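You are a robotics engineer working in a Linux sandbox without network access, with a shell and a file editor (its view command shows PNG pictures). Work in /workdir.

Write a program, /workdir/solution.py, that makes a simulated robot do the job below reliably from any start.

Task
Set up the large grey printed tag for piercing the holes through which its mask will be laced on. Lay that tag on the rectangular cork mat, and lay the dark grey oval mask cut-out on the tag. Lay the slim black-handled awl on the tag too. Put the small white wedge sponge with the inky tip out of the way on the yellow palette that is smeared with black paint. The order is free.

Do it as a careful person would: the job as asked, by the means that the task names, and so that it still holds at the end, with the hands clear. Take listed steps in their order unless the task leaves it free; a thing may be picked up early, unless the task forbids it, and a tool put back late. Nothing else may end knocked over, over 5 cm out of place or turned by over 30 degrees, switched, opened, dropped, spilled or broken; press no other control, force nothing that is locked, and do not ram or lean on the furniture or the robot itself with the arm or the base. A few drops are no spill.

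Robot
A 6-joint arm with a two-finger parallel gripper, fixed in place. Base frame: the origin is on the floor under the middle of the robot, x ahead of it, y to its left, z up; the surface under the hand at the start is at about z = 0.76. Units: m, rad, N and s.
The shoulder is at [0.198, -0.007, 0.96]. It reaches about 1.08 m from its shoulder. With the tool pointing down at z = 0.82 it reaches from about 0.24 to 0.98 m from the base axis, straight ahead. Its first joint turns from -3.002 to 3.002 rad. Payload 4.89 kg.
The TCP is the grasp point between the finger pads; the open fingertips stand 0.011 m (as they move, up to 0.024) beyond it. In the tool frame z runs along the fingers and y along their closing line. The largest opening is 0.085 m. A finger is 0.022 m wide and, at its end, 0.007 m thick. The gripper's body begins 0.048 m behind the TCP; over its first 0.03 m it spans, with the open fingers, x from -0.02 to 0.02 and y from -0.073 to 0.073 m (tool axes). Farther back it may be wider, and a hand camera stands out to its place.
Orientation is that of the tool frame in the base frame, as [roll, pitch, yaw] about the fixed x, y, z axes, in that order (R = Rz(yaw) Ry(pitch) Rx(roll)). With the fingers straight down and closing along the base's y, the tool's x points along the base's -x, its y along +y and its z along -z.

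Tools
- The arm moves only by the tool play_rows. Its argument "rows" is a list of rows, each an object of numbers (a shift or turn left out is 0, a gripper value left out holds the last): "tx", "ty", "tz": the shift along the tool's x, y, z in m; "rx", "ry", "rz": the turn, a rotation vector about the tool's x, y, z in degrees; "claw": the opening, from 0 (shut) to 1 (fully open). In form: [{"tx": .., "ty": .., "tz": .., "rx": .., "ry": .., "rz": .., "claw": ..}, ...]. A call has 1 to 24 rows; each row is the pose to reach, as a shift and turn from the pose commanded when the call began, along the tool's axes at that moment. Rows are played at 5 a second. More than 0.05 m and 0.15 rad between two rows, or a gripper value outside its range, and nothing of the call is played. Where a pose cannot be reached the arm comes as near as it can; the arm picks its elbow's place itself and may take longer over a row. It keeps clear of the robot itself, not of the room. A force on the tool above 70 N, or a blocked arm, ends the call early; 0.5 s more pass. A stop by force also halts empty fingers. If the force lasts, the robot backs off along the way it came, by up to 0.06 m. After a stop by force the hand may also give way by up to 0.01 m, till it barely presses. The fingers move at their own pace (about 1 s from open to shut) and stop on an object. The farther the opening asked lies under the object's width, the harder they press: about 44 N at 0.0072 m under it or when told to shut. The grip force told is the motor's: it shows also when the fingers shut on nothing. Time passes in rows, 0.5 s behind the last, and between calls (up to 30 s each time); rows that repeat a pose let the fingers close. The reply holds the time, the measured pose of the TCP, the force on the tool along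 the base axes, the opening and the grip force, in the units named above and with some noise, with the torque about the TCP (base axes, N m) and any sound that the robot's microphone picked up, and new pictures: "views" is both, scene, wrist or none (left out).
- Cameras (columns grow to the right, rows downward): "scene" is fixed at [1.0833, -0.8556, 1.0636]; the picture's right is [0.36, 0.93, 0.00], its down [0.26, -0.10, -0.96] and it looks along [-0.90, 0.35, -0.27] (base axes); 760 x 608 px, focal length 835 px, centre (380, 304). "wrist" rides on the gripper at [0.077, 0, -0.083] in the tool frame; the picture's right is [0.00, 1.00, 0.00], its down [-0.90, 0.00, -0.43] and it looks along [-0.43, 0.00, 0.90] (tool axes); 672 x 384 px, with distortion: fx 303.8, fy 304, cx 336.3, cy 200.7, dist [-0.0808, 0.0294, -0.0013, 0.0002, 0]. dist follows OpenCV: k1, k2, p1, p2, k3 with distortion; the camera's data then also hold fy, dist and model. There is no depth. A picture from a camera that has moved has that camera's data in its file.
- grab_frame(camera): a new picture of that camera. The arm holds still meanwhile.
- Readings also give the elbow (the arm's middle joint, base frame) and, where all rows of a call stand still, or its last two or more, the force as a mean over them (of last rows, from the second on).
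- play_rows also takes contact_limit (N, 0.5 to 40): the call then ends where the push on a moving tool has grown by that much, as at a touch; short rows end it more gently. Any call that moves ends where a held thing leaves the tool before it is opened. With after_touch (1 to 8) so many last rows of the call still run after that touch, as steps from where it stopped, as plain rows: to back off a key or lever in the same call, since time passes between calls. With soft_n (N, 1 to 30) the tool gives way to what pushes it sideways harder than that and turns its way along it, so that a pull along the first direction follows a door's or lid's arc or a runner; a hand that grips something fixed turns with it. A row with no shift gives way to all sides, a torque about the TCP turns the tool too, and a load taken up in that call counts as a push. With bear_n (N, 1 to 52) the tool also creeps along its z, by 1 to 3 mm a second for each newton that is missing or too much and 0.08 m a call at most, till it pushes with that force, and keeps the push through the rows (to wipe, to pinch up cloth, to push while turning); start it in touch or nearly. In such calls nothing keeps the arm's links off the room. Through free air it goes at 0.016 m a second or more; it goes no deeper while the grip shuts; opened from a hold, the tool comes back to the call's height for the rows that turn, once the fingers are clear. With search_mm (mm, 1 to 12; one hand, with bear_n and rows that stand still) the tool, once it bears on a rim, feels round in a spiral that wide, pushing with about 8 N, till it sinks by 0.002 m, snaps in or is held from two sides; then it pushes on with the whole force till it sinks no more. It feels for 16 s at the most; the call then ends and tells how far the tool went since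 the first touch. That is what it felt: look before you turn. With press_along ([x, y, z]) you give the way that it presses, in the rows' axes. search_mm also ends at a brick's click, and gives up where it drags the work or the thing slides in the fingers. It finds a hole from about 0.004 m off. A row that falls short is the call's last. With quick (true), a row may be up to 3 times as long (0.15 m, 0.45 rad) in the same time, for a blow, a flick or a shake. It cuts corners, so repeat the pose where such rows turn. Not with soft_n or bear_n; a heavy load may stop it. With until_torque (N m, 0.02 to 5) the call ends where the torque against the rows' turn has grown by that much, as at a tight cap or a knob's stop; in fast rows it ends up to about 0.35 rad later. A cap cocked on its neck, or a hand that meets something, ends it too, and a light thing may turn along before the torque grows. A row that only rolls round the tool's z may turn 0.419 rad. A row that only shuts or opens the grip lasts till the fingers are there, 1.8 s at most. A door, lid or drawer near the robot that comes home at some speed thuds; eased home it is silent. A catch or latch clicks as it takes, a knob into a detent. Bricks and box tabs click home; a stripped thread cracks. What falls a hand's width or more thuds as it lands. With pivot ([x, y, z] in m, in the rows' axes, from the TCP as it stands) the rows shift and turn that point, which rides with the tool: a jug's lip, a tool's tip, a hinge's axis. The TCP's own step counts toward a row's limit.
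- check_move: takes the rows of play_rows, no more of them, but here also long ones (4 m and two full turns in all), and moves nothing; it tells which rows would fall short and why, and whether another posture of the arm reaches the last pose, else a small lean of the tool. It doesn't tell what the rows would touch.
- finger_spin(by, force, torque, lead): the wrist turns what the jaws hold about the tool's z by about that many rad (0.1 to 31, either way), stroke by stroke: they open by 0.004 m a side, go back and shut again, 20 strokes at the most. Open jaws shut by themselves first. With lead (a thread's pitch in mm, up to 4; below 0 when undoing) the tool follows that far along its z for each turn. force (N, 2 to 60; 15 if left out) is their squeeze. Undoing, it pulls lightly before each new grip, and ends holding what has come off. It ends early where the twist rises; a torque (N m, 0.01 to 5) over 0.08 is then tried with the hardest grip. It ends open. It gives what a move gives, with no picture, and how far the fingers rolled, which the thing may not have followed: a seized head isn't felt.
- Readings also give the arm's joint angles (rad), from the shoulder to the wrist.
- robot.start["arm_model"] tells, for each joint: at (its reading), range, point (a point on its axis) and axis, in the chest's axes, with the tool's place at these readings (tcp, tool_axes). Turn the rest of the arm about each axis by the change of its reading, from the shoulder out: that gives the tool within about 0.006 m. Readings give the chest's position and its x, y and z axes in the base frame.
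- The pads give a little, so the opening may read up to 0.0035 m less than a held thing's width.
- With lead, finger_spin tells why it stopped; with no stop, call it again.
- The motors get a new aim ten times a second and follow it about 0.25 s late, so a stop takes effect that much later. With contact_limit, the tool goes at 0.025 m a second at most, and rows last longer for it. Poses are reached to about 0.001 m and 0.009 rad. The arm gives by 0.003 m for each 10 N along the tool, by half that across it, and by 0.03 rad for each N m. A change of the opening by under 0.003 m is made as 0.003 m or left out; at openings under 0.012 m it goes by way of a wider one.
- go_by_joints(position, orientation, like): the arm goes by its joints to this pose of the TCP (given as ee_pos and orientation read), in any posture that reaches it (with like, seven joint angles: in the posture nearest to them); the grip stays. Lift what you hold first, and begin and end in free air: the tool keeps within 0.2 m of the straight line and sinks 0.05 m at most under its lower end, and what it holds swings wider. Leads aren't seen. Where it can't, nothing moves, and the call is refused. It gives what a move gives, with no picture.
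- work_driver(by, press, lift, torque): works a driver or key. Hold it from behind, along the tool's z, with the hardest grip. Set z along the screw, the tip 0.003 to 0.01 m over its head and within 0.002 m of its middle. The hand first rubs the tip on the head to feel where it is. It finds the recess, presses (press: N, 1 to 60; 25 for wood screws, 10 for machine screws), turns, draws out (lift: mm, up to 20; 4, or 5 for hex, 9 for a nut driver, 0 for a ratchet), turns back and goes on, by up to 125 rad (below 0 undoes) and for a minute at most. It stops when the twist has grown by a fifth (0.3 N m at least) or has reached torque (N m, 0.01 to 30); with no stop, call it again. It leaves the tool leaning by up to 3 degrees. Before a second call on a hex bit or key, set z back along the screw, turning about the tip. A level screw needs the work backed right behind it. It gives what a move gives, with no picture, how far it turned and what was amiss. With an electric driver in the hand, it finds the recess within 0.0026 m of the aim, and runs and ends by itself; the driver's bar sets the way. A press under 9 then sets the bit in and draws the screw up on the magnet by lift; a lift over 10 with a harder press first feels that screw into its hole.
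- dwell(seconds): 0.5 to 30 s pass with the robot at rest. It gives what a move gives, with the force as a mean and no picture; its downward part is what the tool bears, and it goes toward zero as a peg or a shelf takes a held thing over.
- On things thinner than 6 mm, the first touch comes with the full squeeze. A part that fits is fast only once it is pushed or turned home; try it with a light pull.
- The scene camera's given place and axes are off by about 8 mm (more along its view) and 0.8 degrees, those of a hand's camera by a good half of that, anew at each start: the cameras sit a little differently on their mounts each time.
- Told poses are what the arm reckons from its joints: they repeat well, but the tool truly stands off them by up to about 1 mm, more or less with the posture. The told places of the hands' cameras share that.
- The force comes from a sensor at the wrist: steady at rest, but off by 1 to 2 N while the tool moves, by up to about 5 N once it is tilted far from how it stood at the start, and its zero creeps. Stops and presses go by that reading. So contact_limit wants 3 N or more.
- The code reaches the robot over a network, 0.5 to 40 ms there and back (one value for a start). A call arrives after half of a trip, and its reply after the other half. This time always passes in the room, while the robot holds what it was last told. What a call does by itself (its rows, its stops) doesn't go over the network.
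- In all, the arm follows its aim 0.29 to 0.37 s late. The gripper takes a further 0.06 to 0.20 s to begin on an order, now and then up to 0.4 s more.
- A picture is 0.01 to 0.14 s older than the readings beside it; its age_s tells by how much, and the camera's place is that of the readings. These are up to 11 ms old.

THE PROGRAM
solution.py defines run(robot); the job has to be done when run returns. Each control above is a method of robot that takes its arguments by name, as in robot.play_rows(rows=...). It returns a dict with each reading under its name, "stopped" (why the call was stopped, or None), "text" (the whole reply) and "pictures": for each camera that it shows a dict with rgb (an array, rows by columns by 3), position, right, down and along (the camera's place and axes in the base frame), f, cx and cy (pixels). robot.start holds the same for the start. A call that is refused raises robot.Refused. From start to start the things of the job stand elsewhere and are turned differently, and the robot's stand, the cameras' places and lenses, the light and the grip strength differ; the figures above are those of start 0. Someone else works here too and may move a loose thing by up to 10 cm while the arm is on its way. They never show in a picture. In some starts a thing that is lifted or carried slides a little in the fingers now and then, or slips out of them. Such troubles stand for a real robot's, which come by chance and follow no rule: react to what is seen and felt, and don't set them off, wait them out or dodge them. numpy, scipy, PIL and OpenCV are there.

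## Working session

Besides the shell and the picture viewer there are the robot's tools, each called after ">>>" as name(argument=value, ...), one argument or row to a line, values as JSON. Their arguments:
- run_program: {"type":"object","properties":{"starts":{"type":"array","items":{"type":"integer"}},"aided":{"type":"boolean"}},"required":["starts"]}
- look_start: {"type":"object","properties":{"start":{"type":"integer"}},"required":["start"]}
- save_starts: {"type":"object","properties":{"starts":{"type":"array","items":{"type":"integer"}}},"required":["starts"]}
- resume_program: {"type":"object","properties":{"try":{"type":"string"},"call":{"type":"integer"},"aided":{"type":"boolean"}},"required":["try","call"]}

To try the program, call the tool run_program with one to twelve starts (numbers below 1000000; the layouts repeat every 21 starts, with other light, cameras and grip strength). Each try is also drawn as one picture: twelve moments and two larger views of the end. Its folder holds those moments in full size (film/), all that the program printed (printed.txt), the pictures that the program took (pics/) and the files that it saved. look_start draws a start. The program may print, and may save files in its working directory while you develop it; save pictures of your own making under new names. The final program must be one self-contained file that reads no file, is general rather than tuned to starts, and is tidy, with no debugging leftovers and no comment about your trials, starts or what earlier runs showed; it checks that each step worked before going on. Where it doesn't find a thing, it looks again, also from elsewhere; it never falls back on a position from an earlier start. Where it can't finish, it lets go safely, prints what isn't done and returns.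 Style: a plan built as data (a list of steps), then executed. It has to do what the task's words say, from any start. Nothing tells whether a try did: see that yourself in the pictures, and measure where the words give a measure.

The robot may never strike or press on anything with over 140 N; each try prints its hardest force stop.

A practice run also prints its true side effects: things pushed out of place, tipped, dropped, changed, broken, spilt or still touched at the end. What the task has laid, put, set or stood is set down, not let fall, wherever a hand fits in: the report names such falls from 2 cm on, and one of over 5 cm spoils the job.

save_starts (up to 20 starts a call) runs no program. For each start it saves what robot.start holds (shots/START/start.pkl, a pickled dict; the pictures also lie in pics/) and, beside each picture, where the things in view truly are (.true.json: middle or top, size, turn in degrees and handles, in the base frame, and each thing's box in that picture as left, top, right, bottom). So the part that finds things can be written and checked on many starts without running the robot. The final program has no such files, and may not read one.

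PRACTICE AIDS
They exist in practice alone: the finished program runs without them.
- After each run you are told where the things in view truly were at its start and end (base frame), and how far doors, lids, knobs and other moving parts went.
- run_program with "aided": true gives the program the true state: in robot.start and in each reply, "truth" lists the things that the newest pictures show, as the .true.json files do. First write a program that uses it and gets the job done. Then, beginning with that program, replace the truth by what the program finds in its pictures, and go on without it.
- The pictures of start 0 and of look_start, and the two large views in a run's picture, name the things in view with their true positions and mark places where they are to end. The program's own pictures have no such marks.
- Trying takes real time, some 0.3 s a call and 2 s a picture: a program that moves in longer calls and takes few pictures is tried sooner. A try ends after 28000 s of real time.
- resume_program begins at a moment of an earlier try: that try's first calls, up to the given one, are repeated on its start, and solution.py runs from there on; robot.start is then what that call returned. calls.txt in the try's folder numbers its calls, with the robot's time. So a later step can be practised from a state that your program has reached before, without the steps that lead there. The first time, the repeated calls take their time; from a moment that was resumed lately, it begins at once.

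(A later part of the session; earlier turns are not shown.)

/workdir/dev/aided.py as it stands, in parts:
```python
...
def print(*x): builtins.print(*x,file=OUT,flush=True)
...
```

```bash
cd /workdir; for s in 1 2 4 6 7 9 11 15; do echo "== $s $(cat runs/011_start$s/printed.txt)"; grep -E "moved|PARK" runs/011_start$s/out.txt | grep -vE "moved (wedge sponge.*sponge done|printed tag.*(at edge|tag done)|mask.*mask done|awl.*awl done)"| cut -c1-150; grep -E "^(lifted|carried|over)" runs/011_start$s/out.txt | awk '{for(i=1;i<=NF;i++) if($i=="w") printf "%s ",$(i+1)}'; echo; done; sed -n '8,22p' runs/011_start15/out.txt | cut -c1-170;  head -9 runs/011_start9/out.txt | cut -c1-170
```

```text
== 1 
0.0156 0.0156 0.0012 0.0012 0.0012 0.0008 0.0008 0.0008 0.014 0.014 
== 2 
0.0173 0.0173 0.0014 0.0014 0.0014 0.0007 0.0007 0.0007 0.0136 0.0136 
== 4 
0.016 0.016 0.0013 0.0013 0.0013 0.0006 0.0006 0.0006 0.0141 0.0141 
== 6 
0.0167 0.0167 0.0014 0.0014 0.0014 0.0007 0.0007 0.0007 0.0139 0.0139 
== 7 
PARK
   moved awl [ 0.189 -0.462  0.767] [ 0.216 -0.517  0.767] 0.0 9 at awl
0.0173 0.0173 0.014 0.0013 0.0013 0.0013 0.0008 0.0008 0.0008 0.0135 0.0135 
== 9 
   moved paint palette [ 0.406 -0.725  0.765] [ 0.412 -0.729  0.765] -135.0 0 at sponge done
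   moved plastic card [ 0.398 -0.752  0.767] [ 0.404 -0.756  0.767] -135.0 0 at sponge done
PARK
   moved awl [ 0.361 -0.45   0.767] [ 0.285 -0.481  0.767] 180.0 9 at awl
0.0156 0.0156 0.014 0.0012 0.0012 0.0012 0.0008 0.0008 0.0008 0.0136 0.0136 
== 11 
0.017 0.017 0.0011 0.0011 0.0011 0.0007 0.0007 0.0007 0.0137 0.0137 
== 15 
   moved coffee mug [ 0.293 -0.783  0.81 ] [ 0.299 -0.777  0.81 ] -108.0 0 at sponge done
0.018 0.018 0.0 0.0 0.0 0.0007 0.0007 0.0007 0.0139 0.0139 
   moved wedge sponge [ 0.301 -0.659  0.767] [ 0.386 -0.832  0.775] None None at sponge done
   moved coffee mug [ 0.293 -0.783  0.81 ] [ 0.299 -0.777  0.81 ] -108.0 0 at sponge done
pushed [ 0.407 -0.496  0.785] err [0.3 0.6 0.6] F [1.0, 0.0, 4.3] w 0.0355 0.4 | ([0.424, -0.511, 0.761], -137.0, 0) 
   moved printed tag [ 0.491 -0.588  0.761] [ 0.424 -0.511  0.761] -137.0 0 at tag at edge
beside [ 0.43  -0.416  0.785] err [2.2 1.4 9.5] F [-2.3, 8.8, 29.9] w 0.0252 0.0 | ([0.424, -0.511, 0.761], -137.0, 0) 
under [ 0.417 -0.431  0.786] err [ 6.8  3.4 10.2] F [10.6, 11.3, 28.6] w 0.0269 0.1 | ([0.424, -0.511, 0.761], -137.0, 0) 
shut [ 0.41  -0.435  0.779] err [ 0.7 -0.6  3.4] F [-1.2, -1.9, 12.0] w 0.0 17.6 | ([0.42, -0.519, 0.761], -133.0, 0) 
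raised [ 0.413 -0.433  0.791] err [ 0.4 -0.7 -0.3] F [-1.3, -0.1, 0.3] w 0.0 17.8 | ([0.42, -0.519, 0.761], -133.0, 0) 
raised [ 0.41  -0.435  0.803] err [ 0.4  0.1 -0.5] F [-0.7, 0.5, 0.4] w 0.0 17.4 | ([0.42, -0.519, 0.761], -133.0, 0) 
raised [ 0.404 -0.44   0.815] err [-0.1  0.4 -0. ] F [-1.1, 0.5, 0.4] w 0.0 17.3 | ([0.42, -0.519, 0.761], -133.0, 0) 
lifted [ 0.404 -0.439  0.845] err [-0.1  0.6 -0.4] F [-0.9, 0.1, -0.3] w 0.0 18.0 | ([0.42, -0.519, 0.761], -133.0, 0) 
carried [ 0.665 -0.703  0.902] err [0.3 0.6 2.1] F [-1.6, -0.6, 0.5] w 0.0 17.3 | ([0.42, -0.519, 0.761], -133.0, 0) 
over [ 0.665 -0.704  0.841] err [-0.2 -0.3 -0.5] F [-1.7, -0.8, 1.8] w 0.0 17.5 | ([0.42, -0.519, 0.761], -133.0, 0) 
touch [ 0.665 -0.704  0.823] err [-0.3 -0.3 -0.2] F [-1.3, -0.4, 1.6] w 0.0 18.1 | ([0.42, -0.519, 0.761], -133.0, 0) 
dz [-0.00028732 -0.00031054 -0.01016382]
hover [ 0.337 -0.55   0.91 ] err [0. 0. 0.] F [0.0, -0.2, -0.3] w 0.0424 0.1 | ([0.336, -0.553, 0.767], None, None) 
down [ 0.338 -0.549  0.789] err [ 0.9  0.2 -0.7] F [-0.2, 0.0, 0.2] w 0.0424 0.1 | ([0.336, -0.553, 0.767], None, None) 
shut [ 0.338 -0.549  0.789] err [ 1.   0.2 -0.3] F [0.0, 0.1, 0.8] w 0.016 1.8 | ([0.336, -0.553, 0.767], None, None) 
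lifted [ 0.337 -0.549  0.909] err [-0.1  0.2 -0.1] F [-0.4, -0.2, -0.6] w 0.0156 1.7 | ([0.335, -0.554, 0.885], None, None) 
over [ 0.425 -0.726  0.922] err [0. 0. 0.] F [-0.6, -0.4, -0.3] w 0.0156 1.6 | ([0.421, -0.725, 0.898], None, None) 
set [ 0.425 -0.727  0.796] err [ 0.2 -0.2  0.5] F [0.0, -0.7, 2.0] w 0.016 1.7 | ([0.421, -0.726, 0.775], None, None) 
up [ 0.424 -0.728  0.925] err [-0.1 -0.5 -0.3] F [-0.2, -1.0, -0.3] w 0.036 0.0 | ([0.424, -0.729, 0.775], None, None) 
   moved wedge sponge [ 0.336 -0.553  0.767] [ 0.424 -0.729  0.775] None None at sponge done
   moved paint palette [ 0.406 -0.725  0.765] [ 0.412 -0.729  0.765] -135.0 0 at sponge done
```

```bash
cd /workdir; head -7 runs/011_start15/out.txt | cut -c1-170; python3 - <<'E'
import pickle
L=pickle.load(open('/workdir/runs/011_start15/log.pkl','rb'))
for i,l in enumerate(L[9:17]): print(i+9,l['tag'],[(t['centre'],t['yaw']) for t in l['truth'] if t['name']=='coffee mug'],end='; ')
import cv2, numpy as np
ims=[]
for s in (1,2,4,6,7,9,11,15):
    L=pickle.load(open(f'/workdir/runs/011_start{s}/log.pkl','rb'))
    g=lambda tag:[l for l in L if l['tag']==tag][0]['pic']['rgb']
    ims.append(np.hstack([g('sponge')[40:290,180:480],g('mask')[60:310,180:480],g('awl done')[70:320,30:400]]))
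cv2.imwrite('/tmp/s.png',np.hstack([np.vstack(ims[:4]),np.vstack(ims[4:])])[...,::-1])
E
```

```text
hover [ 0.302 -0.656  0.909] err [0. 0. 0.] F [-0.1, 0.5, 0.7] w 0.0425 0.1 | ([0.301, -0.659, 0.767], None, None) 
down [ 0.302 -0.655  0.789] err [-0.   0.3 -0.3] F [0.0, -0.1, 1.8] w 0.0425 0.1 | ([0.301, -0.659, 0.767], None, None) 
shut [ 0.302 -0.655  0.789] err [-0.   0.3 -0.1] F [-0.1, 0.0, 2.3] w 0.018 1.6 | ([0.301, -0.659, 0.767], None, None) 
lifted [ 0.302 -0.655  0.909] err [ 0.2  0.5 -0.2] F [-0.2, 0.2, 0.1] w 0.018 1.1 | ([0.301, -0.659, 0.885], None, None) 
over [ 0.38  -0.812  0.919] err [0. 0. 0.] F [0.7, 0.5, 0.8] w 0.018 1.1 | ([0.377, -0.81, 0.895], None, None) 
set [ 0.389 -0.833  0.796] err [-0.8  1.1  0.4] F [0.1, 0.5, 2.5] w 0.018 1.7 | ([0.386, -0.832, 0.775], None, None) 
up [ 0.388 -0.832  0.813] err [  -1.2    2.  -112.2] F [0.8, 0.4, 0.5] w 0.036 0.0 | ([0.386, -0.832, 0.775], None, None) 
9 survey []; 10 sponge [([0.293, -0.783, 0.81], -127.0)]; 11 sponge hover [([0.293, -0.783, 0.81], -127.0)]; 12 sponge held [([0.293, -0.783, 0.81], -127.0)]; 13 sponge held [([0.293, -0.783, 0.81], -127.0)]; 14 palette hover [([0.293, -0.783, 0.81], -127.0)]; 15 sponge done [([0.299, -0.777, 0.81], -108.0)]; 16 awl [([0.299, -0.777, 0.81], -108.0)]; 
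```

View /tmp/s.png

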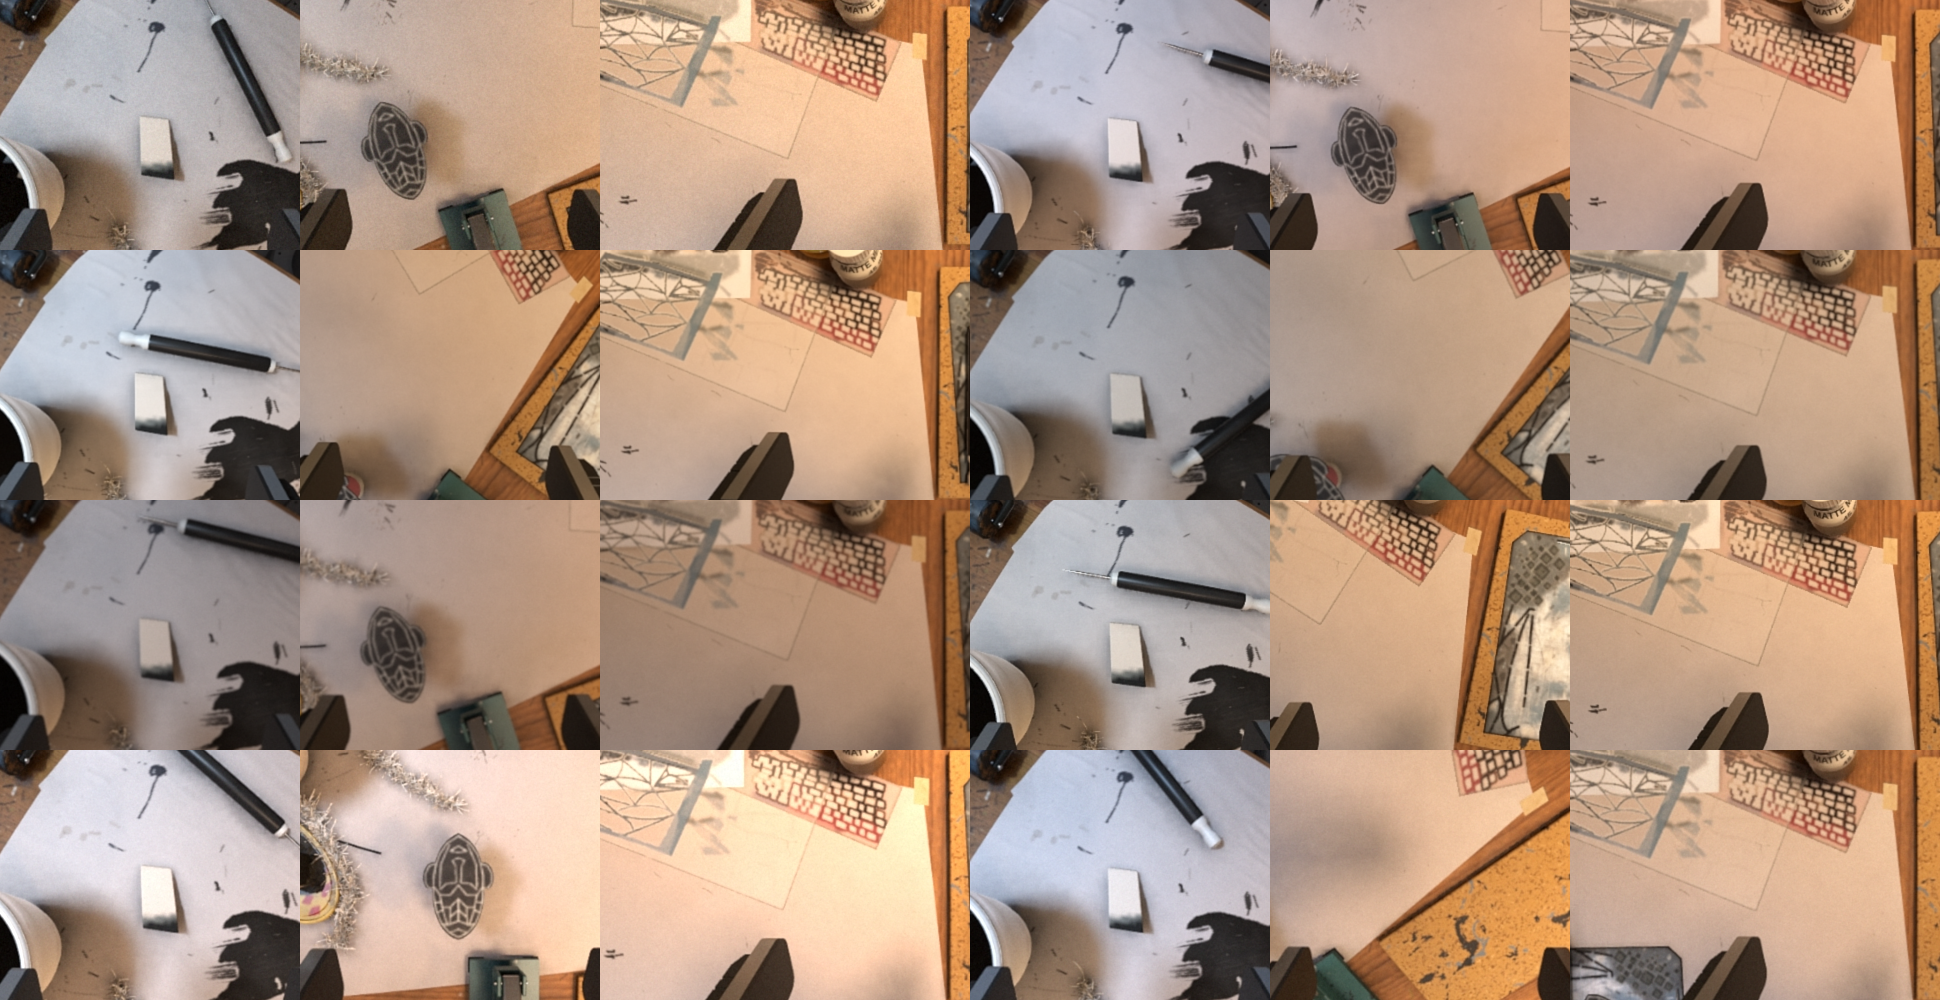

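```bash
cd /workdir && ls -la . dev runs | head -120 && cat dev/base.py
```

```text
.:
total 48
drwxr-xr-x  7 agent agent  4096 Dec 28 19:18 .
drwxr-xr-x 22 root  root   4096 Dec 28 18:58 ..
drwxr-xr-x  2 agent agent  4096 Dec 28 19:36 dev
drwxr-xr-x  2 agent agent  4096 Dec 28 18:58 pics
drwxr-xr-x 19 agent agent  4096 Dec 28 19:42 runs
drwxr-xr-x 25 agent agent  4096 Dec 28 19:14 shots
-rw-r--r--  1 agent agent 12629 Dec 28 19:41 solution.py
drwxr-xr-x  3 agent agent  4096 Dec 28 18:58 start0
-rw-r--r--  1 agent agent   598 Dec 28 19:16 tab.py

dev:
total 32
drwxr-xr-x 2 agent agent 4096 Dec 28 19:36 .
drwxr-xr-x 7 agent agent 4096 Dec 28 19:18 ..
-rw-r--r-- 1 agent agent 7220 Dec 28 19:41 aided.py
-rw-r--r-- 1 agent agent 5409 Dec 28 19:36 base.py
-rw-r--r-- 1 agent agent  455 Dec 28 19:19 ortho.py
-rw-r--r-- 1 agent agent  614 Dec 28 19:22 sheet.py

runs:
total 76
drwxr-xr-x 19 agent agent 4096 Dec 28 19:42 .
drwxr-xr-x  7 agent agent 4096 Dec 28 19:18 ..
drwxr-xr-x  4 agent agent 4096 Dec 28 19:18 003_start0
drwxr-xr-x  4 agent agent 4096 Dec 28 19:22 004_start0
drwxr-xr-x  4 agent agent 4096 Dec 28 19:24 005_start0
drwxr-xr-x  4 agent agent 4096 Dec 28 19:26 006_start0
drwxr-xr-x  4 agent agent 4096 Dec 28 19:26 006_start4
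drwxr-xr-x  4 agent agent 4096 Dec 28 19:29 007_start4
drwxr-xr-x  4 agent agent 4096 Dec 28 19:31 008_start0
drwxr-xr-x  4 agent agent 4096 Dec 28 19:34 009_start0
drwxr-xr-x  4 agent agent 4096 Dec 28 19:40 010_start20
drwxr-xr-x  4 agent agent 4096 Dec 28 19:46 011_start1
drwxr-xr-x  4 agent agent 4096 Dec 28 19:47 011_start11
drwxr-xr-x  4 agent agent 4096 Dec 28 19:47 011_start15
drwxr-xr-x  4 agent agent 4096 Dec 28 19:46 011_start2
drwxr-xr-x  4 agent agent 4096 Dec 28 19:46 011_start4
drwxr-xr-x  4 agent agent 4096 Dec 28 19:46 011_start6
drwxr-xr-x  4 agent agent 4096 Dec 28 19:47 011_start7
drwxr-xr-x  4 agent agent 4096 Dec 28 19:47 011_start9
import pickle, time
import cv2
import numpy as np
from scipy.spatial.transform import Rotation as Rot

CAM_AT = np.array([0.077, 0.0, -0.083])
def unit(v):
    v = np.asarray(v, float); return v/np.linalg.norm(v)
def down(yaw, lean=0.0):
    """tool x (camera side) points to heading yaw; lean turns about tool y"""
    x = np.array([np.cos(yaw), np.sin(yaw), 0]); z = np.array([0, 0, -1.0])
    return np.column_stack([x, np.cross(z, x), z]) @ Rot.from_rotvec([0, lean, 0]).as_matrix()
class Arm:
    def __init__(s, robot):
        s.r = robot; s.take(robot.start); s.sync(); s.claw = min(1, s.last['opening']/0.085); s.log=[]
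    def take(s, rep):
        s.last = rep
        s.pos = np.array(rep['ee_pos']); s.rot = Rot.from_euler('xyz', rep['orientation']).as_matrix()
        return rep
    def sync(s):
        s.cp, s.cr = s.pos.copy(), s.rot.copy()
    def rows(s, way, step=0.045, turn=0.135):
        out = []; p0, r0, c0 = s.cp, s.cr, s.claw
        for p, r, c in way:
            p = np.asarray(p, float); c = c0 if c is None else c
            rv = Rot.from_matrix(r0.T @ r).as_rotvec()
            n = max(1, int(np.ceil(max(np.linalg.norm(p-p0)/step, np.linalg.norm(rv)/turn))))
            for k in range(1, n+1):
                out.append((p0+(p-p0)*k/n, r0 @ Rot.from_rotvec(rv*k/n).as_matrix(), c0+(c-c0)*k/n))
            p0, r0, c0 = p, r, c
        return out
    def rel(s, poses):
        rows = []
        for p, r, c in poses:
            t = s.cr.T @ (p-s.cp); v = np.degrees(Rot.from_matrix(s.cr.T @ r).as_rotvec())
            rows.append(dict(zip(('tx','ty','tz','rx','ry','rz','claw'), map(float, (*t, *v, np.clip(c,0,1))))))
        return rows
    def path(s, way, step=0.045, turn=0.135, **kw):
        poses = s.rows(way, step, turn)
        for i in range(0, len(poses), 24):
            part = poses[i:i+24]
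            rep = s.take(s.r.play_rows(rows=s.rel(part), **kw))
            s.cp, s.cr, s.claw = part[-1]
            if rep['stopped']:
                'changed by' in rep['stopped'] or print('STOP', rep['stopped'][:90]); s.sync(); break
        return rep
    def go(s, p, r=None, c=None, **kw):
        return s.path([(p, s.cr if r is None else r, c)], **kw)
    def err(s):
        return np.round((s.pos-s.cp)*1000,1), np.round(Rot.from_matrix(s.rot@s.cr.T).as_rotvec(),4)
    def shot(s, cam='wrist', tag=''):
        rep = s.r.grab_frame(camera=cam)
        s.log.append(dict(tag=tag, pic=rep['pictures'][cam], pos=s.pos, rot=s.rot, truth=rep.get('truth'), opening=s.last['opening']))
        return rep
    def dump(s):
        pickle.dump(s.log, open('log.pkl','wb'))

UP = np.array([0,0,1.0])
def hv(h): return np.array([np.cos(h), np.sin(h), 0.0])
def flatways(heading, pitch, side):
    """fingers point along heading, pitch below level; side +1: camera on the left"""
    z = hv(heading)*np.cos(pitch) - UP*np.sin(pitch); x = side*hv(heading+np.pi/2)
    return np.column_stack([x, np.cross(z, x), z])
def tip(w):
    return 0.011 + np.sqrt(0.0575**2-(0.037-(0.085-w)/2)**2) - 0.044
def T(rep, name):
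    for t in rep.get('truth') or []:
        if t['name']==name: return t
def show(a, label, name):
    t = T(a.last, name); r=a.last
    print(label, np.round(a.pos,3), 'err', a.err()[0], 'F', r['contact_force'], 'w', r['opening'], r['finger_force'], '|', t and (t['centre'], t.get('yaw'), t.get('tilt')), (r['stopped'] or '')[:60])

def pad_pose(E, h, th, side, w, d):
    """TCP pose that has the point E on the lower pad, d behind its tip"""
    R = flatways(h, th, side); z = R[:,2]; n = hv(h)*np.sin(th)+UP*np.cos(th)
    return E + z*(d-tip(w)) + n*w/2, R, w/0.085
def push(a, e, u, dist, N, w=0.035):
    R = down(np.arctan2(u[1],u[0])); g = e-u*0.015
    a.go(g+UP*0.08, R, w/0.085)
    a.go(g+UP*(tip(w)+0.005)); a.sync()
    a.go(g+UP*(tip(w)-0.01), step=0.002, contact_limit=4)
    a.go(a.cp-UP*0.0007)
    a.go(a.cp+u*(dist+0.004), step=0.01, contact_limit=20); show(a,'pushed',N)
    a.go(a.cp-u*0.002+UP*0.004); a.go(a.cp+UP*0.08)
def scoop(a, E, h, th, side, L, N, w=0.028, d=0.017):
    p,R,c = pad_pose(E, h, th, side, w, d); f = hv(h)
    a.go(p-f*0.025+UP*0.08, R, c); a.sync()
    a.go(p-f*0.025, step=0.02); show(a,'beside',N)
    a.go(p, step=0.005); show(a,'under',N)
    a.path([(a.cp,a.cr,0)]*3); show(a,'shut',N)
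    F = E+f*L; way=[]
    for al in np.linspace(w/2/L,th,4)[1:]:
        p,R,_=pad_pose(F-f*L*np.cos(al)+UP*L*np.sin(al), h, th, side, 0, d)
        a.go(p, step=0.005); show(a,'raised',N)
    a.go(a.cp+UP*0.03, step=0.01); show(a,'lifted',N)
def lay(a, F, h, th, side, L, N, d=0.015, w=0.03, steep=np.radians(62)):
    f = hv(h); arc = lambda al: F-f*L*np.cos(al)+UP*L*np.sin(al)
    p,R,c = pad_pose(arc(th), h, th, side, 0.0, d)
    a.go(p+UP*0.04, R, step=0.03); a.sync(); a.go(p+UP*0.008, step=0.015); show(a,'over',N)
    a.go(p-UP*0.01, step=0.002, contact_limit=3); show(a,'touch',N); print('dz',a.pos-p)
    a.path([(a.cp,a.cr,w/0.085)]*3); show(a,'open',N)
    al0 = th-w/2/L; al1 = np.arcsin((d*np.sin(th)+0.007*np.cos(th)+0.002)/L)
    a.path([pad_pose(arc(al), h, th, side, w, d) for al in np.linspace(al0,al1,8)], step=0.005); show(a,'low',N)
    E = arc(al1); P = E+flatways(h,th,side)[:,2]*d
    a.path([pad_pose(P, h, t, side, w, 0) for t in np.linspace(th,steep,6)], turn=0.06); show(a,'steep',N)
    a.go(a.cp-f*0.025, step=0.004); show(a,'out',N)
    a.go(a.cp+UP*0.08); show(a,'up',N)
```

```bash
cd /workdir && cat dev/aided.py dev/ortho.py dev/sheet.py
```

```text
def look(a, p, h, yaw, tag, lean=25.5):
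    R = down(np.radians(yaw), np.radians(lean))
    if a.cp[2]<0.9: a.go(np.r_[a.cp[:2],0.91])
    turn(a, np.r_[p[:2],0.76+h] - R@CAM_AT, R); a.sync(); a.shot('wrist',tag)
    for t in a.log[-1]['truth']:
        c=np.array(t.get('centre',t.get('top'))); k=t['name']+('' if 'centre' in t else '_top')
        if k in SEEN and np.linalg.norm(c-SEEN[k])>0.004: print('   moved',k,SEEN[k],c,t.get('yaw'),t.get('tilt'),'at',tag)
        SEEN[k]=c
    a.last=dict(a.last,truth=a.log[-1]['truth'])
SEEN={}
import builtins
OUT=open('out.txt','w')
def print(*x): builtins.print(*x,file=OUT,flush=True)
def head(R): return np.degrees(np.arctan2(R[1,0],R[0,0]))%360
def turn(a,p,R,**kw):
    h0,h1=[(head(r)+45)%360-45 for r in (a.cr,R)]
    if abs(h0-h1)>150: a.path([((a.cp+p)/2,down(np.radians((h0+h1)/2)),None),(p,R,None)],**kw)
    else: a.go(p,R,**kw)
def C(a,N):
    t=T(a.last,N); return np.array(t['centre']), t
def near(h): return (h+45)%180-45+(0 if (h+45)%180>=90 else 180)
def run(robot):
    a = Arm(robot)
    try: job(a,robot)
    except Exception:
        import traceback; print(traceback.format_exc()[-500:])
    a.dump()
def job(a,robot):
    a.go([a.pos[0],a.pos[1],1.03], c=1)
    ax=np.array([0.06,0,0])
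    for b,r,yaw,lean in [(-82,.7,-90,25.5),(-64,.7,-90,25.5),(-46,.7,-90,25.5),(-28,.7,-90,25.5),(-35,.55,180,5),(-55,.58,180,5),(-75,.55,180,5),(-66,.75,90,25.5),(-48,.75,90,25.5),(-30,.75,90,25.5)]:
        look(a, ax+hv(np.radians(b))*r, 0.36, (b+yaw+45)%360-45, 'survey', lean)
    mat=np.array(SEEN['cork piercing mat_top'])
    # sponge
    N='wedge sponge'
    look(a,SEEN[N],0.26,165,'sponge'); c,t=C(a,N); K=np.array(t['corners']); e=K[0]-K[3]+K[1]-K[2]
    if np.linalg.norm(e)<np.linalg.norm(K[1]-K[0]+K[2]-K[3]): e=K[1]-K[0]+K[2]-K[3]
    yaw=(np.degrees(np.arctan2(e[1],e[0]))-45)%180+45; R=down(np.radians(yaw)); w=0.042
    g=np.r_[c[:2],0.76+0.003+tip(0.02)]
    R=R@Rot.from_rotvec([np.radians(10)*np.sign(R[1,1]),0,0]).as_matrix(); g=np.r_[c[:2],0.76+0.0065]-R[:,2]*tip(0.02)+R[:,2]*0.001
    a.go(g+UP*0.12,R,w/0.085); a.sync(); a.shot('wrist','sponge hover'); show(a,'hover',N)
    a.go(g,step=0.01,contact_limit=6); show(a,'down',N)
    a.path([(a.cp,a.cr,0.017/0.085)]*3); show(a,'shut',N); a.shot('wrist','sponge held')
    a.go(a.cp+UP*0.12,step=0.02); show(a,'lifted',N); a.shot('wrist','sponge held')
    pal=SEEN['paint palette']; g=np.r_[pal[:2]+[0.015,0.0],0.769+0.003+tip(0.02)]
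    R=down(np.radians(238))@Rot.from_rotvec([np.radians(-10),0,0]).as_matrix(); g=np.r_[g[:2],0.772+0.0055]-R[:,2]*tip(0.02)
    a.go(g+UP*0.12,R,step=0.03); a.sync(); a.shot('wrist','palette hover'); show(a,'over',N)
    a.go(g+UP*0.008,step=0.015,contact_limit=6); a.go(g-UP*0.006,step=0.002,contact_limit=3); show(a,'set',N)
    a.path([(a.cp,a.cr,0.036/0.085)]*3); a.go(a.cp+UP*0.13,step=0.02); show(a,'up',N); a.go(a.cp,c=1)
    look(a,pal+[0.02,0,0],0.26,225,'sponge done')
    N='awl'; Av=hv(np.radians(-135)); B=np.array([-.7071,.7071,0])
    look(a,SEEN[N],0.26,135,'awl'); c,t=C(a,N); ha=np.radians(t['yaw'])
    if (c-SEEN['printed tag'])@Av-abs(hv(ha)@Av)*0.088<0.065:
        print('PARK'); yaw=(t['yaw']-30)%180+30; R=down(np.radians(yaw)); g=np.r_[(c-hv(ha)*0.018)[:2],0.76+0.0015+tip(0.014)]
        a.go(g+UP*0.11,R,0.03/0.085); a.sync(); a.shot('wrist','awl hover'); show(a,'hover',N)
        a.go(g,step=0.01,contact_limit=6); show(a,'down',N)
        a.path([(a.cp,a.cr,0)]*3); show(a,'shut',N); a.go(a.cp+UP*0.04,step=0.02)
        g=np.r_[(mat+B*0.40+Av*0.26)[:2],g[2]]; a.go(g+UP*0.04,down(np.radians(135+45)),step=0.03); a.sync(); show(a,'over',N)
        a.go(g+UP*0.005,step=0.01); a.go(g-UP*0.004,step=0.002,contact_limit=3); show(a,'set',N)
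        a.path([(a.cp,a.cr,0.022/0.085)]*3); show(a,'open',N); a.go(a.cp+UP*0.02,step=0.005); a.go(a.cp+UP*0.11); show(a,'up',N); a.go(a.cp,c=1)
        look(a,g,0.26,135,'awl')
    N='printed tag'
    look(a,SEEN[N],0.26,135,'tag'); c,t=C(a,N); c[2]=0.76; u=hv(np.radians(t['yaw']-90))
    B=np.array([-.7071,.7071,0]); dist=(mat@B+0.463-c@B)/(u@B)
    push(a, c-u*0.0855, u, dist, N); a.go(a.cp,c=1)
    look(a,c+u*dist,0.26,135,'tag at edge')
    c,t=C(a,N); c[2]=0.7605; u = hv(np.radians(t['yaw']-90))
    h = np.radians(t['yaw']); th=np.radians(35)
    E = c+u*(0.0855-0.02)-hv(h)*0.044
    a.go(E+UP*0.15-hv(h)*0.03, flatways(h,th,-1))
    scoop(a, E, h, th, -1, 0.088, N)
    h2=np.radians(-50); f=hv(h2); right=hv(h2-np.pi/2)
    F = mat+f*0.040+right*(0.0855-0.02)
    th=np.radians(42)
    p,R,_ = pad_pose(F-f*0.088*np.cos(th)+UP*0.088*np.sin(th), h2, th, -1, 0, 0.015)
    a.path([(np.r_[(a.cp[:2]+p[:2])/2,0.91], flatways((h+h2)/2,th,-1), None),(np.r_[p[:2],0.9],R,None)], step=0.03); show(a,'carried',N); a.shot('wrist','tag held')
    lay(a, F, h2, th, -1, 0.088, N); a.go(a.cp,c=1)
    look(a,mat+B*0.09,0.26,45,'tag done')
    N='mask cut-out'
    look(a,SEEN[N],0.28,135,'mask'); look(a,SEEN[N],0.28,225,'mask')
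    c,t=C(a,N); c[2]-=0.0005
    h=np.radians(t['yaw']+90); f=hv(h); th=np.radians(35); side=-1; w=0.028; d=0.018; L=0.052
    E=c-f*0.038
    p,R,cl = pad_pose(E, h, th, side, w, d)
    a.go(p-f*0.03+UP*0.1, R, cl); a.sync()
    a.go(p-f*0.03, step=0.02); show(a,'beside',N); a.shot('wrist','mask beside')
    a.go(p, step=0.005); show(a,'under',N)
    F=E+f*L; arc=lambda al: F-f*L*np.cos(al)+UP*L*np.sin(al)
    a.path([pad_pose(arc(np.radians(al)),h,th,side,ww,d) for al,ww in ((4,0.024),(8,0.02),(12,0.016),(16,0.012))]); show(a,'half',N)
    a.path([pad_pose(arc(np.radians(al))+UP*k,h,th,side,0,d) for al,k in ((28,0),(35,0.004),(35,0.01))]); show(a,'shut',N)
    a.go(a.cp+UP*0.03,step=0.01); show(a,'lifted',N); a.shot('wrist','mask held')
    tc=SEEN['printed tag'].copy()
    h2=np.radians(-45-60); f=hv(h2); th=np.radians(42)
    F=tc-B*0.012+hv(np.radians(-135))*0.02+f*0.038
    p,R,_ = pad_pose(F-f*0.076*np.cos(th)+UP*0.076*np.sin(th), h2, th, -1, 0, 0.017)
    a.path([(a.cp+UP*0.02,a.cr,None),(np.r_[p[:2],0.9],R,None)], step=0.03); show(a,'carried',N)
    lay(a, F, h2, th, -1, 0.076, N, d=0.017); a.go(a.cp,c=1)
    look(a,mat+B*0.09,0.26,45,'mask done')
    N='awl'
    look(a,SEEN[N],0.26,135,'awl'); c,t=C(a,N); ha=np.radians(t['yaw']); assert c[2]>0.7; yaw=(t['yaw']-30)%180+30
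    R=down(np.radians(yaw)); w=0.03
    g=np.r_[(c-hv(ha)*0.018)[:2],0.76+0.0015+tip(0.014)]
    a.go(g+UP*0.11,R,w/0.085); a.sync(); a.shot('wrist','awl hover'); show(a,'hover',N)
    a.go(g,step=0.01,contact_limit=6); show(a,'down',N)
    a.path([(a.cp,a.cr,0)]*3); show(a,'shut',N)
    a.go(a.cp+UP*0.1,step=0.02); show(a,'lifted',N); a.shot('wrist','awl held')
    s=np.sign(R[:,0]@hv(ha)); tc=SEEN['printed tag']; R=Rot.from_rotvec(hv(np.radians(-135))*np.radians(8)).as_matrix()@down(np.radians(45))
    g=tc+B*0.027-s*R[:,0]*0.018+UP*0.0075-R[:,2]*(tip(0.014)-0.0055)
    a.go(g+UP*0.09,R,step=0.03); a.sync(); show(a,'over',N)
    a.go(g+UP*0.008,step=0.015,contact_limit=6); a.go(g-UP*0.006,step=0.002,contact_limit=3); show(a,'set',N)
    a.path([(a.cp,a.cr,0.022/0.085)]*3); show(a,'open',N); a.go(a.cp+UP*0.02,step=0.005); a.go(a.cp+UP*0.11); show(a,'up',N); a.go(a.cp,c=1)
    look(a,mat+B*0.09,0.26,45,'awl done'); a.shot('scene','end')
import cv2, numpy as np, pickle, sys
def project(pic, P):
    Q = (P - pic['position']) @ np.array([pic['right'], pic['down'], pic['along']]).T
    z = np.maximum(Q[...,2],1e-3); x, y = Q[...,0]/z, Q[...,1]/z
    k1,k2,p1,p2,k3 = pic.get('dist',[0]*5); r2 = x*x+y*y
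    g = 1+k1*r2+k2*r2**2+k3*r2**3
    u = pic['f']*(x*g+2*p1*x*y+p2*(r2+2*x*x))+pic['cx']; v = pic.get('fy',pic['f'])*(y*g+p1*(r2+2*y*y)+2*p2*x*y)+pic['cy']
    u[r2>2.5]=-1
    return u,v
import sys, pickle, cv2, numpy as np, glob
# sheet.py run cols idx...  : contact sheet of logged pictures
run=glob.glob('/workdir/runs/%s_*'%sys.argv[1])[0]; L=pickle.load(open(run+'/log.pkl','rb')); cols=int(sys.argv[2])
idx=[int(i) for i in sys.argv[3:]] or range(len(L))
ims=[]
for i in idx:
    im=L[i]['pic']['rgb'][...,::-1].copy()
    if im.shape[0]>400: im=im[200:584,44:716].copy()
    cv2.putText(im,'%d %s'%(i,L[i]['tag']),(4,16),0,0.5,(0,255,0),1); ims.append(im)
while len(ims)%cols: ims.append(ims[0]*0)
cv2.imwrite('/tmp/s.png',np.vstack([np.hstack(ims[i:i+cols]) for i in range(0,len(ims),cols)]))
```

```bash
cd /workdir && python3 dev/sheet.py 011_start1 2>/dev/null; python3 - <<'E'
import re
s=open('/workdir/dev/sheet.py').read()
s=s.replace("glob.glob('/workdir/runs/%s_*'%sys.argv[1])[0]","sorted(glob.glob('/workdir/runs/%s*'%sys.argv[1]))[0]")
open('/workdir/dev/sheet.py','w').write(s)
E
python3 dev/sheet.py 011_start1 3 0 1 2 3 4 5 6 7 8 9; cp /tmp/s.png /tmp/s1.png; python3 -c "
import pickle
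L=pickle.load(open('runs/011_start1/log.pkl','rb'))
print([ (i,l['tag']) for i,l in enumerate(L)])
print({k:v for k,v in L[0]['pic'].items() if k!='rgb'})
for t in L[1]['truth']: print(t)
s=pickle.load(open('shots/0/start.pkl','rb')); print(s['arm_model']); print(s.keys())
"
```

```text
[(0, 'survey'), (1, 'survey'), (2, 'survey'), (3, 'survey'), (4, 'survey'), (5, 'survey'), (6, 'survey'), (7, 'survey'), (8, 'survey'), (9, 'survey'), (10, 'sponge'), (11, 'sponge hover'), (12, 'sponge held'), (13, 'sponge held'), (14, 'palette hover'), (15, 'sponge done'), (16, 'awl'), (17, 'tag'), (18, 'tag at edge'), (19, 'tag held'), (20, 'tag done'), (21, 'mask'), (22, 'mask'), (23, 'mask beside'), (24, 'mask held'), (25, 'mask done'), (26, 'awl'), (27, 'awl hover'), (28, 'awl held'), (29, 'awl done'), (30, 'end')]
{'position': array([ 0.1566, -0.6938,  1.1205]), 'right': array([-0.1397,  0.9901, -0.0018]), 'down': array([ 9.901e-01,  1.397e-01, -8.000e-04]), 'along': array([-5.e-04, -2.e-03, -1.e+00]), 'f': 303.8, 'cx': 336.3, 'cy': 200.7, 'fy': 304.0, 'dist': array([-0.0808,  0.0294, -0.0013,  0.0002,  0.    ]), 'model': 'radial', 'age_s': 0.113}
{'name': 'printed tag', 'centre': [0.42, -0.517, 0.761], 'size': [0.088, 0.171, 0.001], 'yaw': -137.0, 'tilt': 0, 'foot_top_z': [0.76, 0.761]}
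{'name': 'cork piercing mat', 'top': [0.665, -0.615, 0.768], 'size': [0.2, 0.114], 'yaw': -135.0}
{'name': 'mask cut-out', 'centre': [0.424, -0.665, 0.804], 'size': [0.051, 0.076, 0.001], 'yaw': -135.0, 'tilt': 0, 'foot_top_z': [0.803, 0.804]}
{'name': 'awl', 'centre': [0.177, -0.501, 0.767], 'size': [0.176, 0.014, 0.014], 'yaw': -168.0, 'tilt': 0, 'foot_top_z': [0.76, 0.774]}
{'name': 'wedge sponge', 'centre': [0.23, -0.588, 0.767], 'corners': [[0.24, -0.603, 0.762], [0.252, -0.579, 0.764], [0.209, -0.572, 0.765], [0.199, -0.591, 0.761]], 'top_z': 0.779}
{'name': 'paint palette', 'centre': [0.3, -0.761, 0.765], 'size': [0.106, 0.103, 0.009], 'yaw': -135.0, 'tilt': 0, 'foot_top_z': [0.76, 0.769]}
{'name': 'thread spool', 'centre': [0.424, -0.665, 0.782], 'size': [0.028, 0.028, 0.043], 'yaw': -135.0, 'tilt': 0, 'foot_top_z': [0.76, 0.803]}
{'name': 'short eyelash yarn', 'centre': [0.327, -0.628, 0.761], 'corners': [[0.372, -0.613, 0.761], [0.372, -0.613, 0.761], [0.279, -0.637, 0.761], [0.279, -0.637, 0.761]], 'top_z': 0.761}
{'name': 'punch pin', 'centre': [0.514, -0.698, 0.787], 'moves': 'slides', 'axis': [0.0, 0.0, -1.0], 'now': -0.0, 'shut_open': [0.0, 0.006]}
{'name': 'punch lever', 'centre': [0.55, -0.733, 0.826], 'handles': [[0.569, -0.753, 0.844]], 'moves': 'turns', 'axis': [0.71, 0.71, 0.0], 'pivot': [0.504, -0.688, 0.797], 'now': -0.0, 'shut_open': [0.0, 24.0]}
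{'name': 'cord offcut', 'centre': [0.339, -0.701, 0.761], 'corners': [[0.356, -0.691, 0.761], [0.356, -0.691, 0.761], [0.321, -0.71, 0.761], [0.321, -0.71, 0.761]], 'top_z': 0.761}
{'name': 'coffee mug', 'centre': [0.223, -0.712, 0.81], 'size': [0.12, 0.089, 0.1], 'yaw': -127.0, 'tilt': 0, 'foot_top_z': [0.76, 0.861]}
{'name': 'long eyelash yarn', 'centre': [0.338, -0.733, 0.761], 'corners': [[0.383, -0.78, 0.761], [0.382, -0.768, 0.761], [0.282, -0.71, 0.761], [0.275, -0.715, 0.761]], 'top_z': 0.761}
{'name': 'lever punch', 'centre': [0.543, -0.727, 0.782], 'size': [0.062, 0.134, 0.043], 'yaw': -135.0, 'tilt': 0, 'foot_top_z': [0.76, 0.803]}
{'name': 'plastic card', 'centre': [0.292, -0.788, 0.767], 'size': [0.064, 0.045, 0.001], 'yaw': -135.0, 'tilt': 0, 'foot_top_z': [0.766, 0.767]}
{'name': 'plastic spatula', 'centre': [0.238, -0.765, 0.764], 'size': [0.107, 0.069, 0.012], 'yaw': -135.0, 'tilt': 4, 'foot_top_z': [0.756, 0.772]}
{'at': [-1.61967, -0.1597, 0.0, 2.09474, 1.9347, 1.57115, -1.61967], 'range': [[-2.96706, 2.96706], [-1.65806, 1.95477], [0.0, 0.0], [0.03491, 2.86234], [-1.15192, 4.76475], [-2.96706, 2.96706], [-3.05433, 3.05433]], 'point': [[0.06, 0.0, 0.0], [0.1978, -0.0067, 0.0], [0.1978, -0.0067, 0.0], [0.0703, 0.0672, 0.4196], [0.0524, -0.2987, 0.28], [0.1792, -0.3049, 0.28], [0.1743, -0.4047, 0.1799]], 'axis': [[0.0, 0.0, 1.0], [0.9988, -0.0489, 0.0], [0.0, 0.0, 0.0], [0.9988, -0.0489, 0.0], [-0.9988, 0.0489, 0.0], [0.0489, 0.9988, 0.0003], [-0.0003, 0.0003, -1.0]], 'slides': [False, False, False, False, False, False, False], 'tcp': [0.1743, -0.4047, 0.0379], 'tool_axes': [[-1.0, 0.0, 0.0003], [0.0, 1.0, 0.0003], [-0.0003, 0.0003, -1.0]]}
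dict_keys(['stopped', 'text', 'time_s', 'ee_pos', 'orientation', 'contact_force', 'moment', 'opening', 'finger_force', 'joint angles', 'elbow', 'chest position', 'chest axes', 'pictures', 'arm_model'])
```

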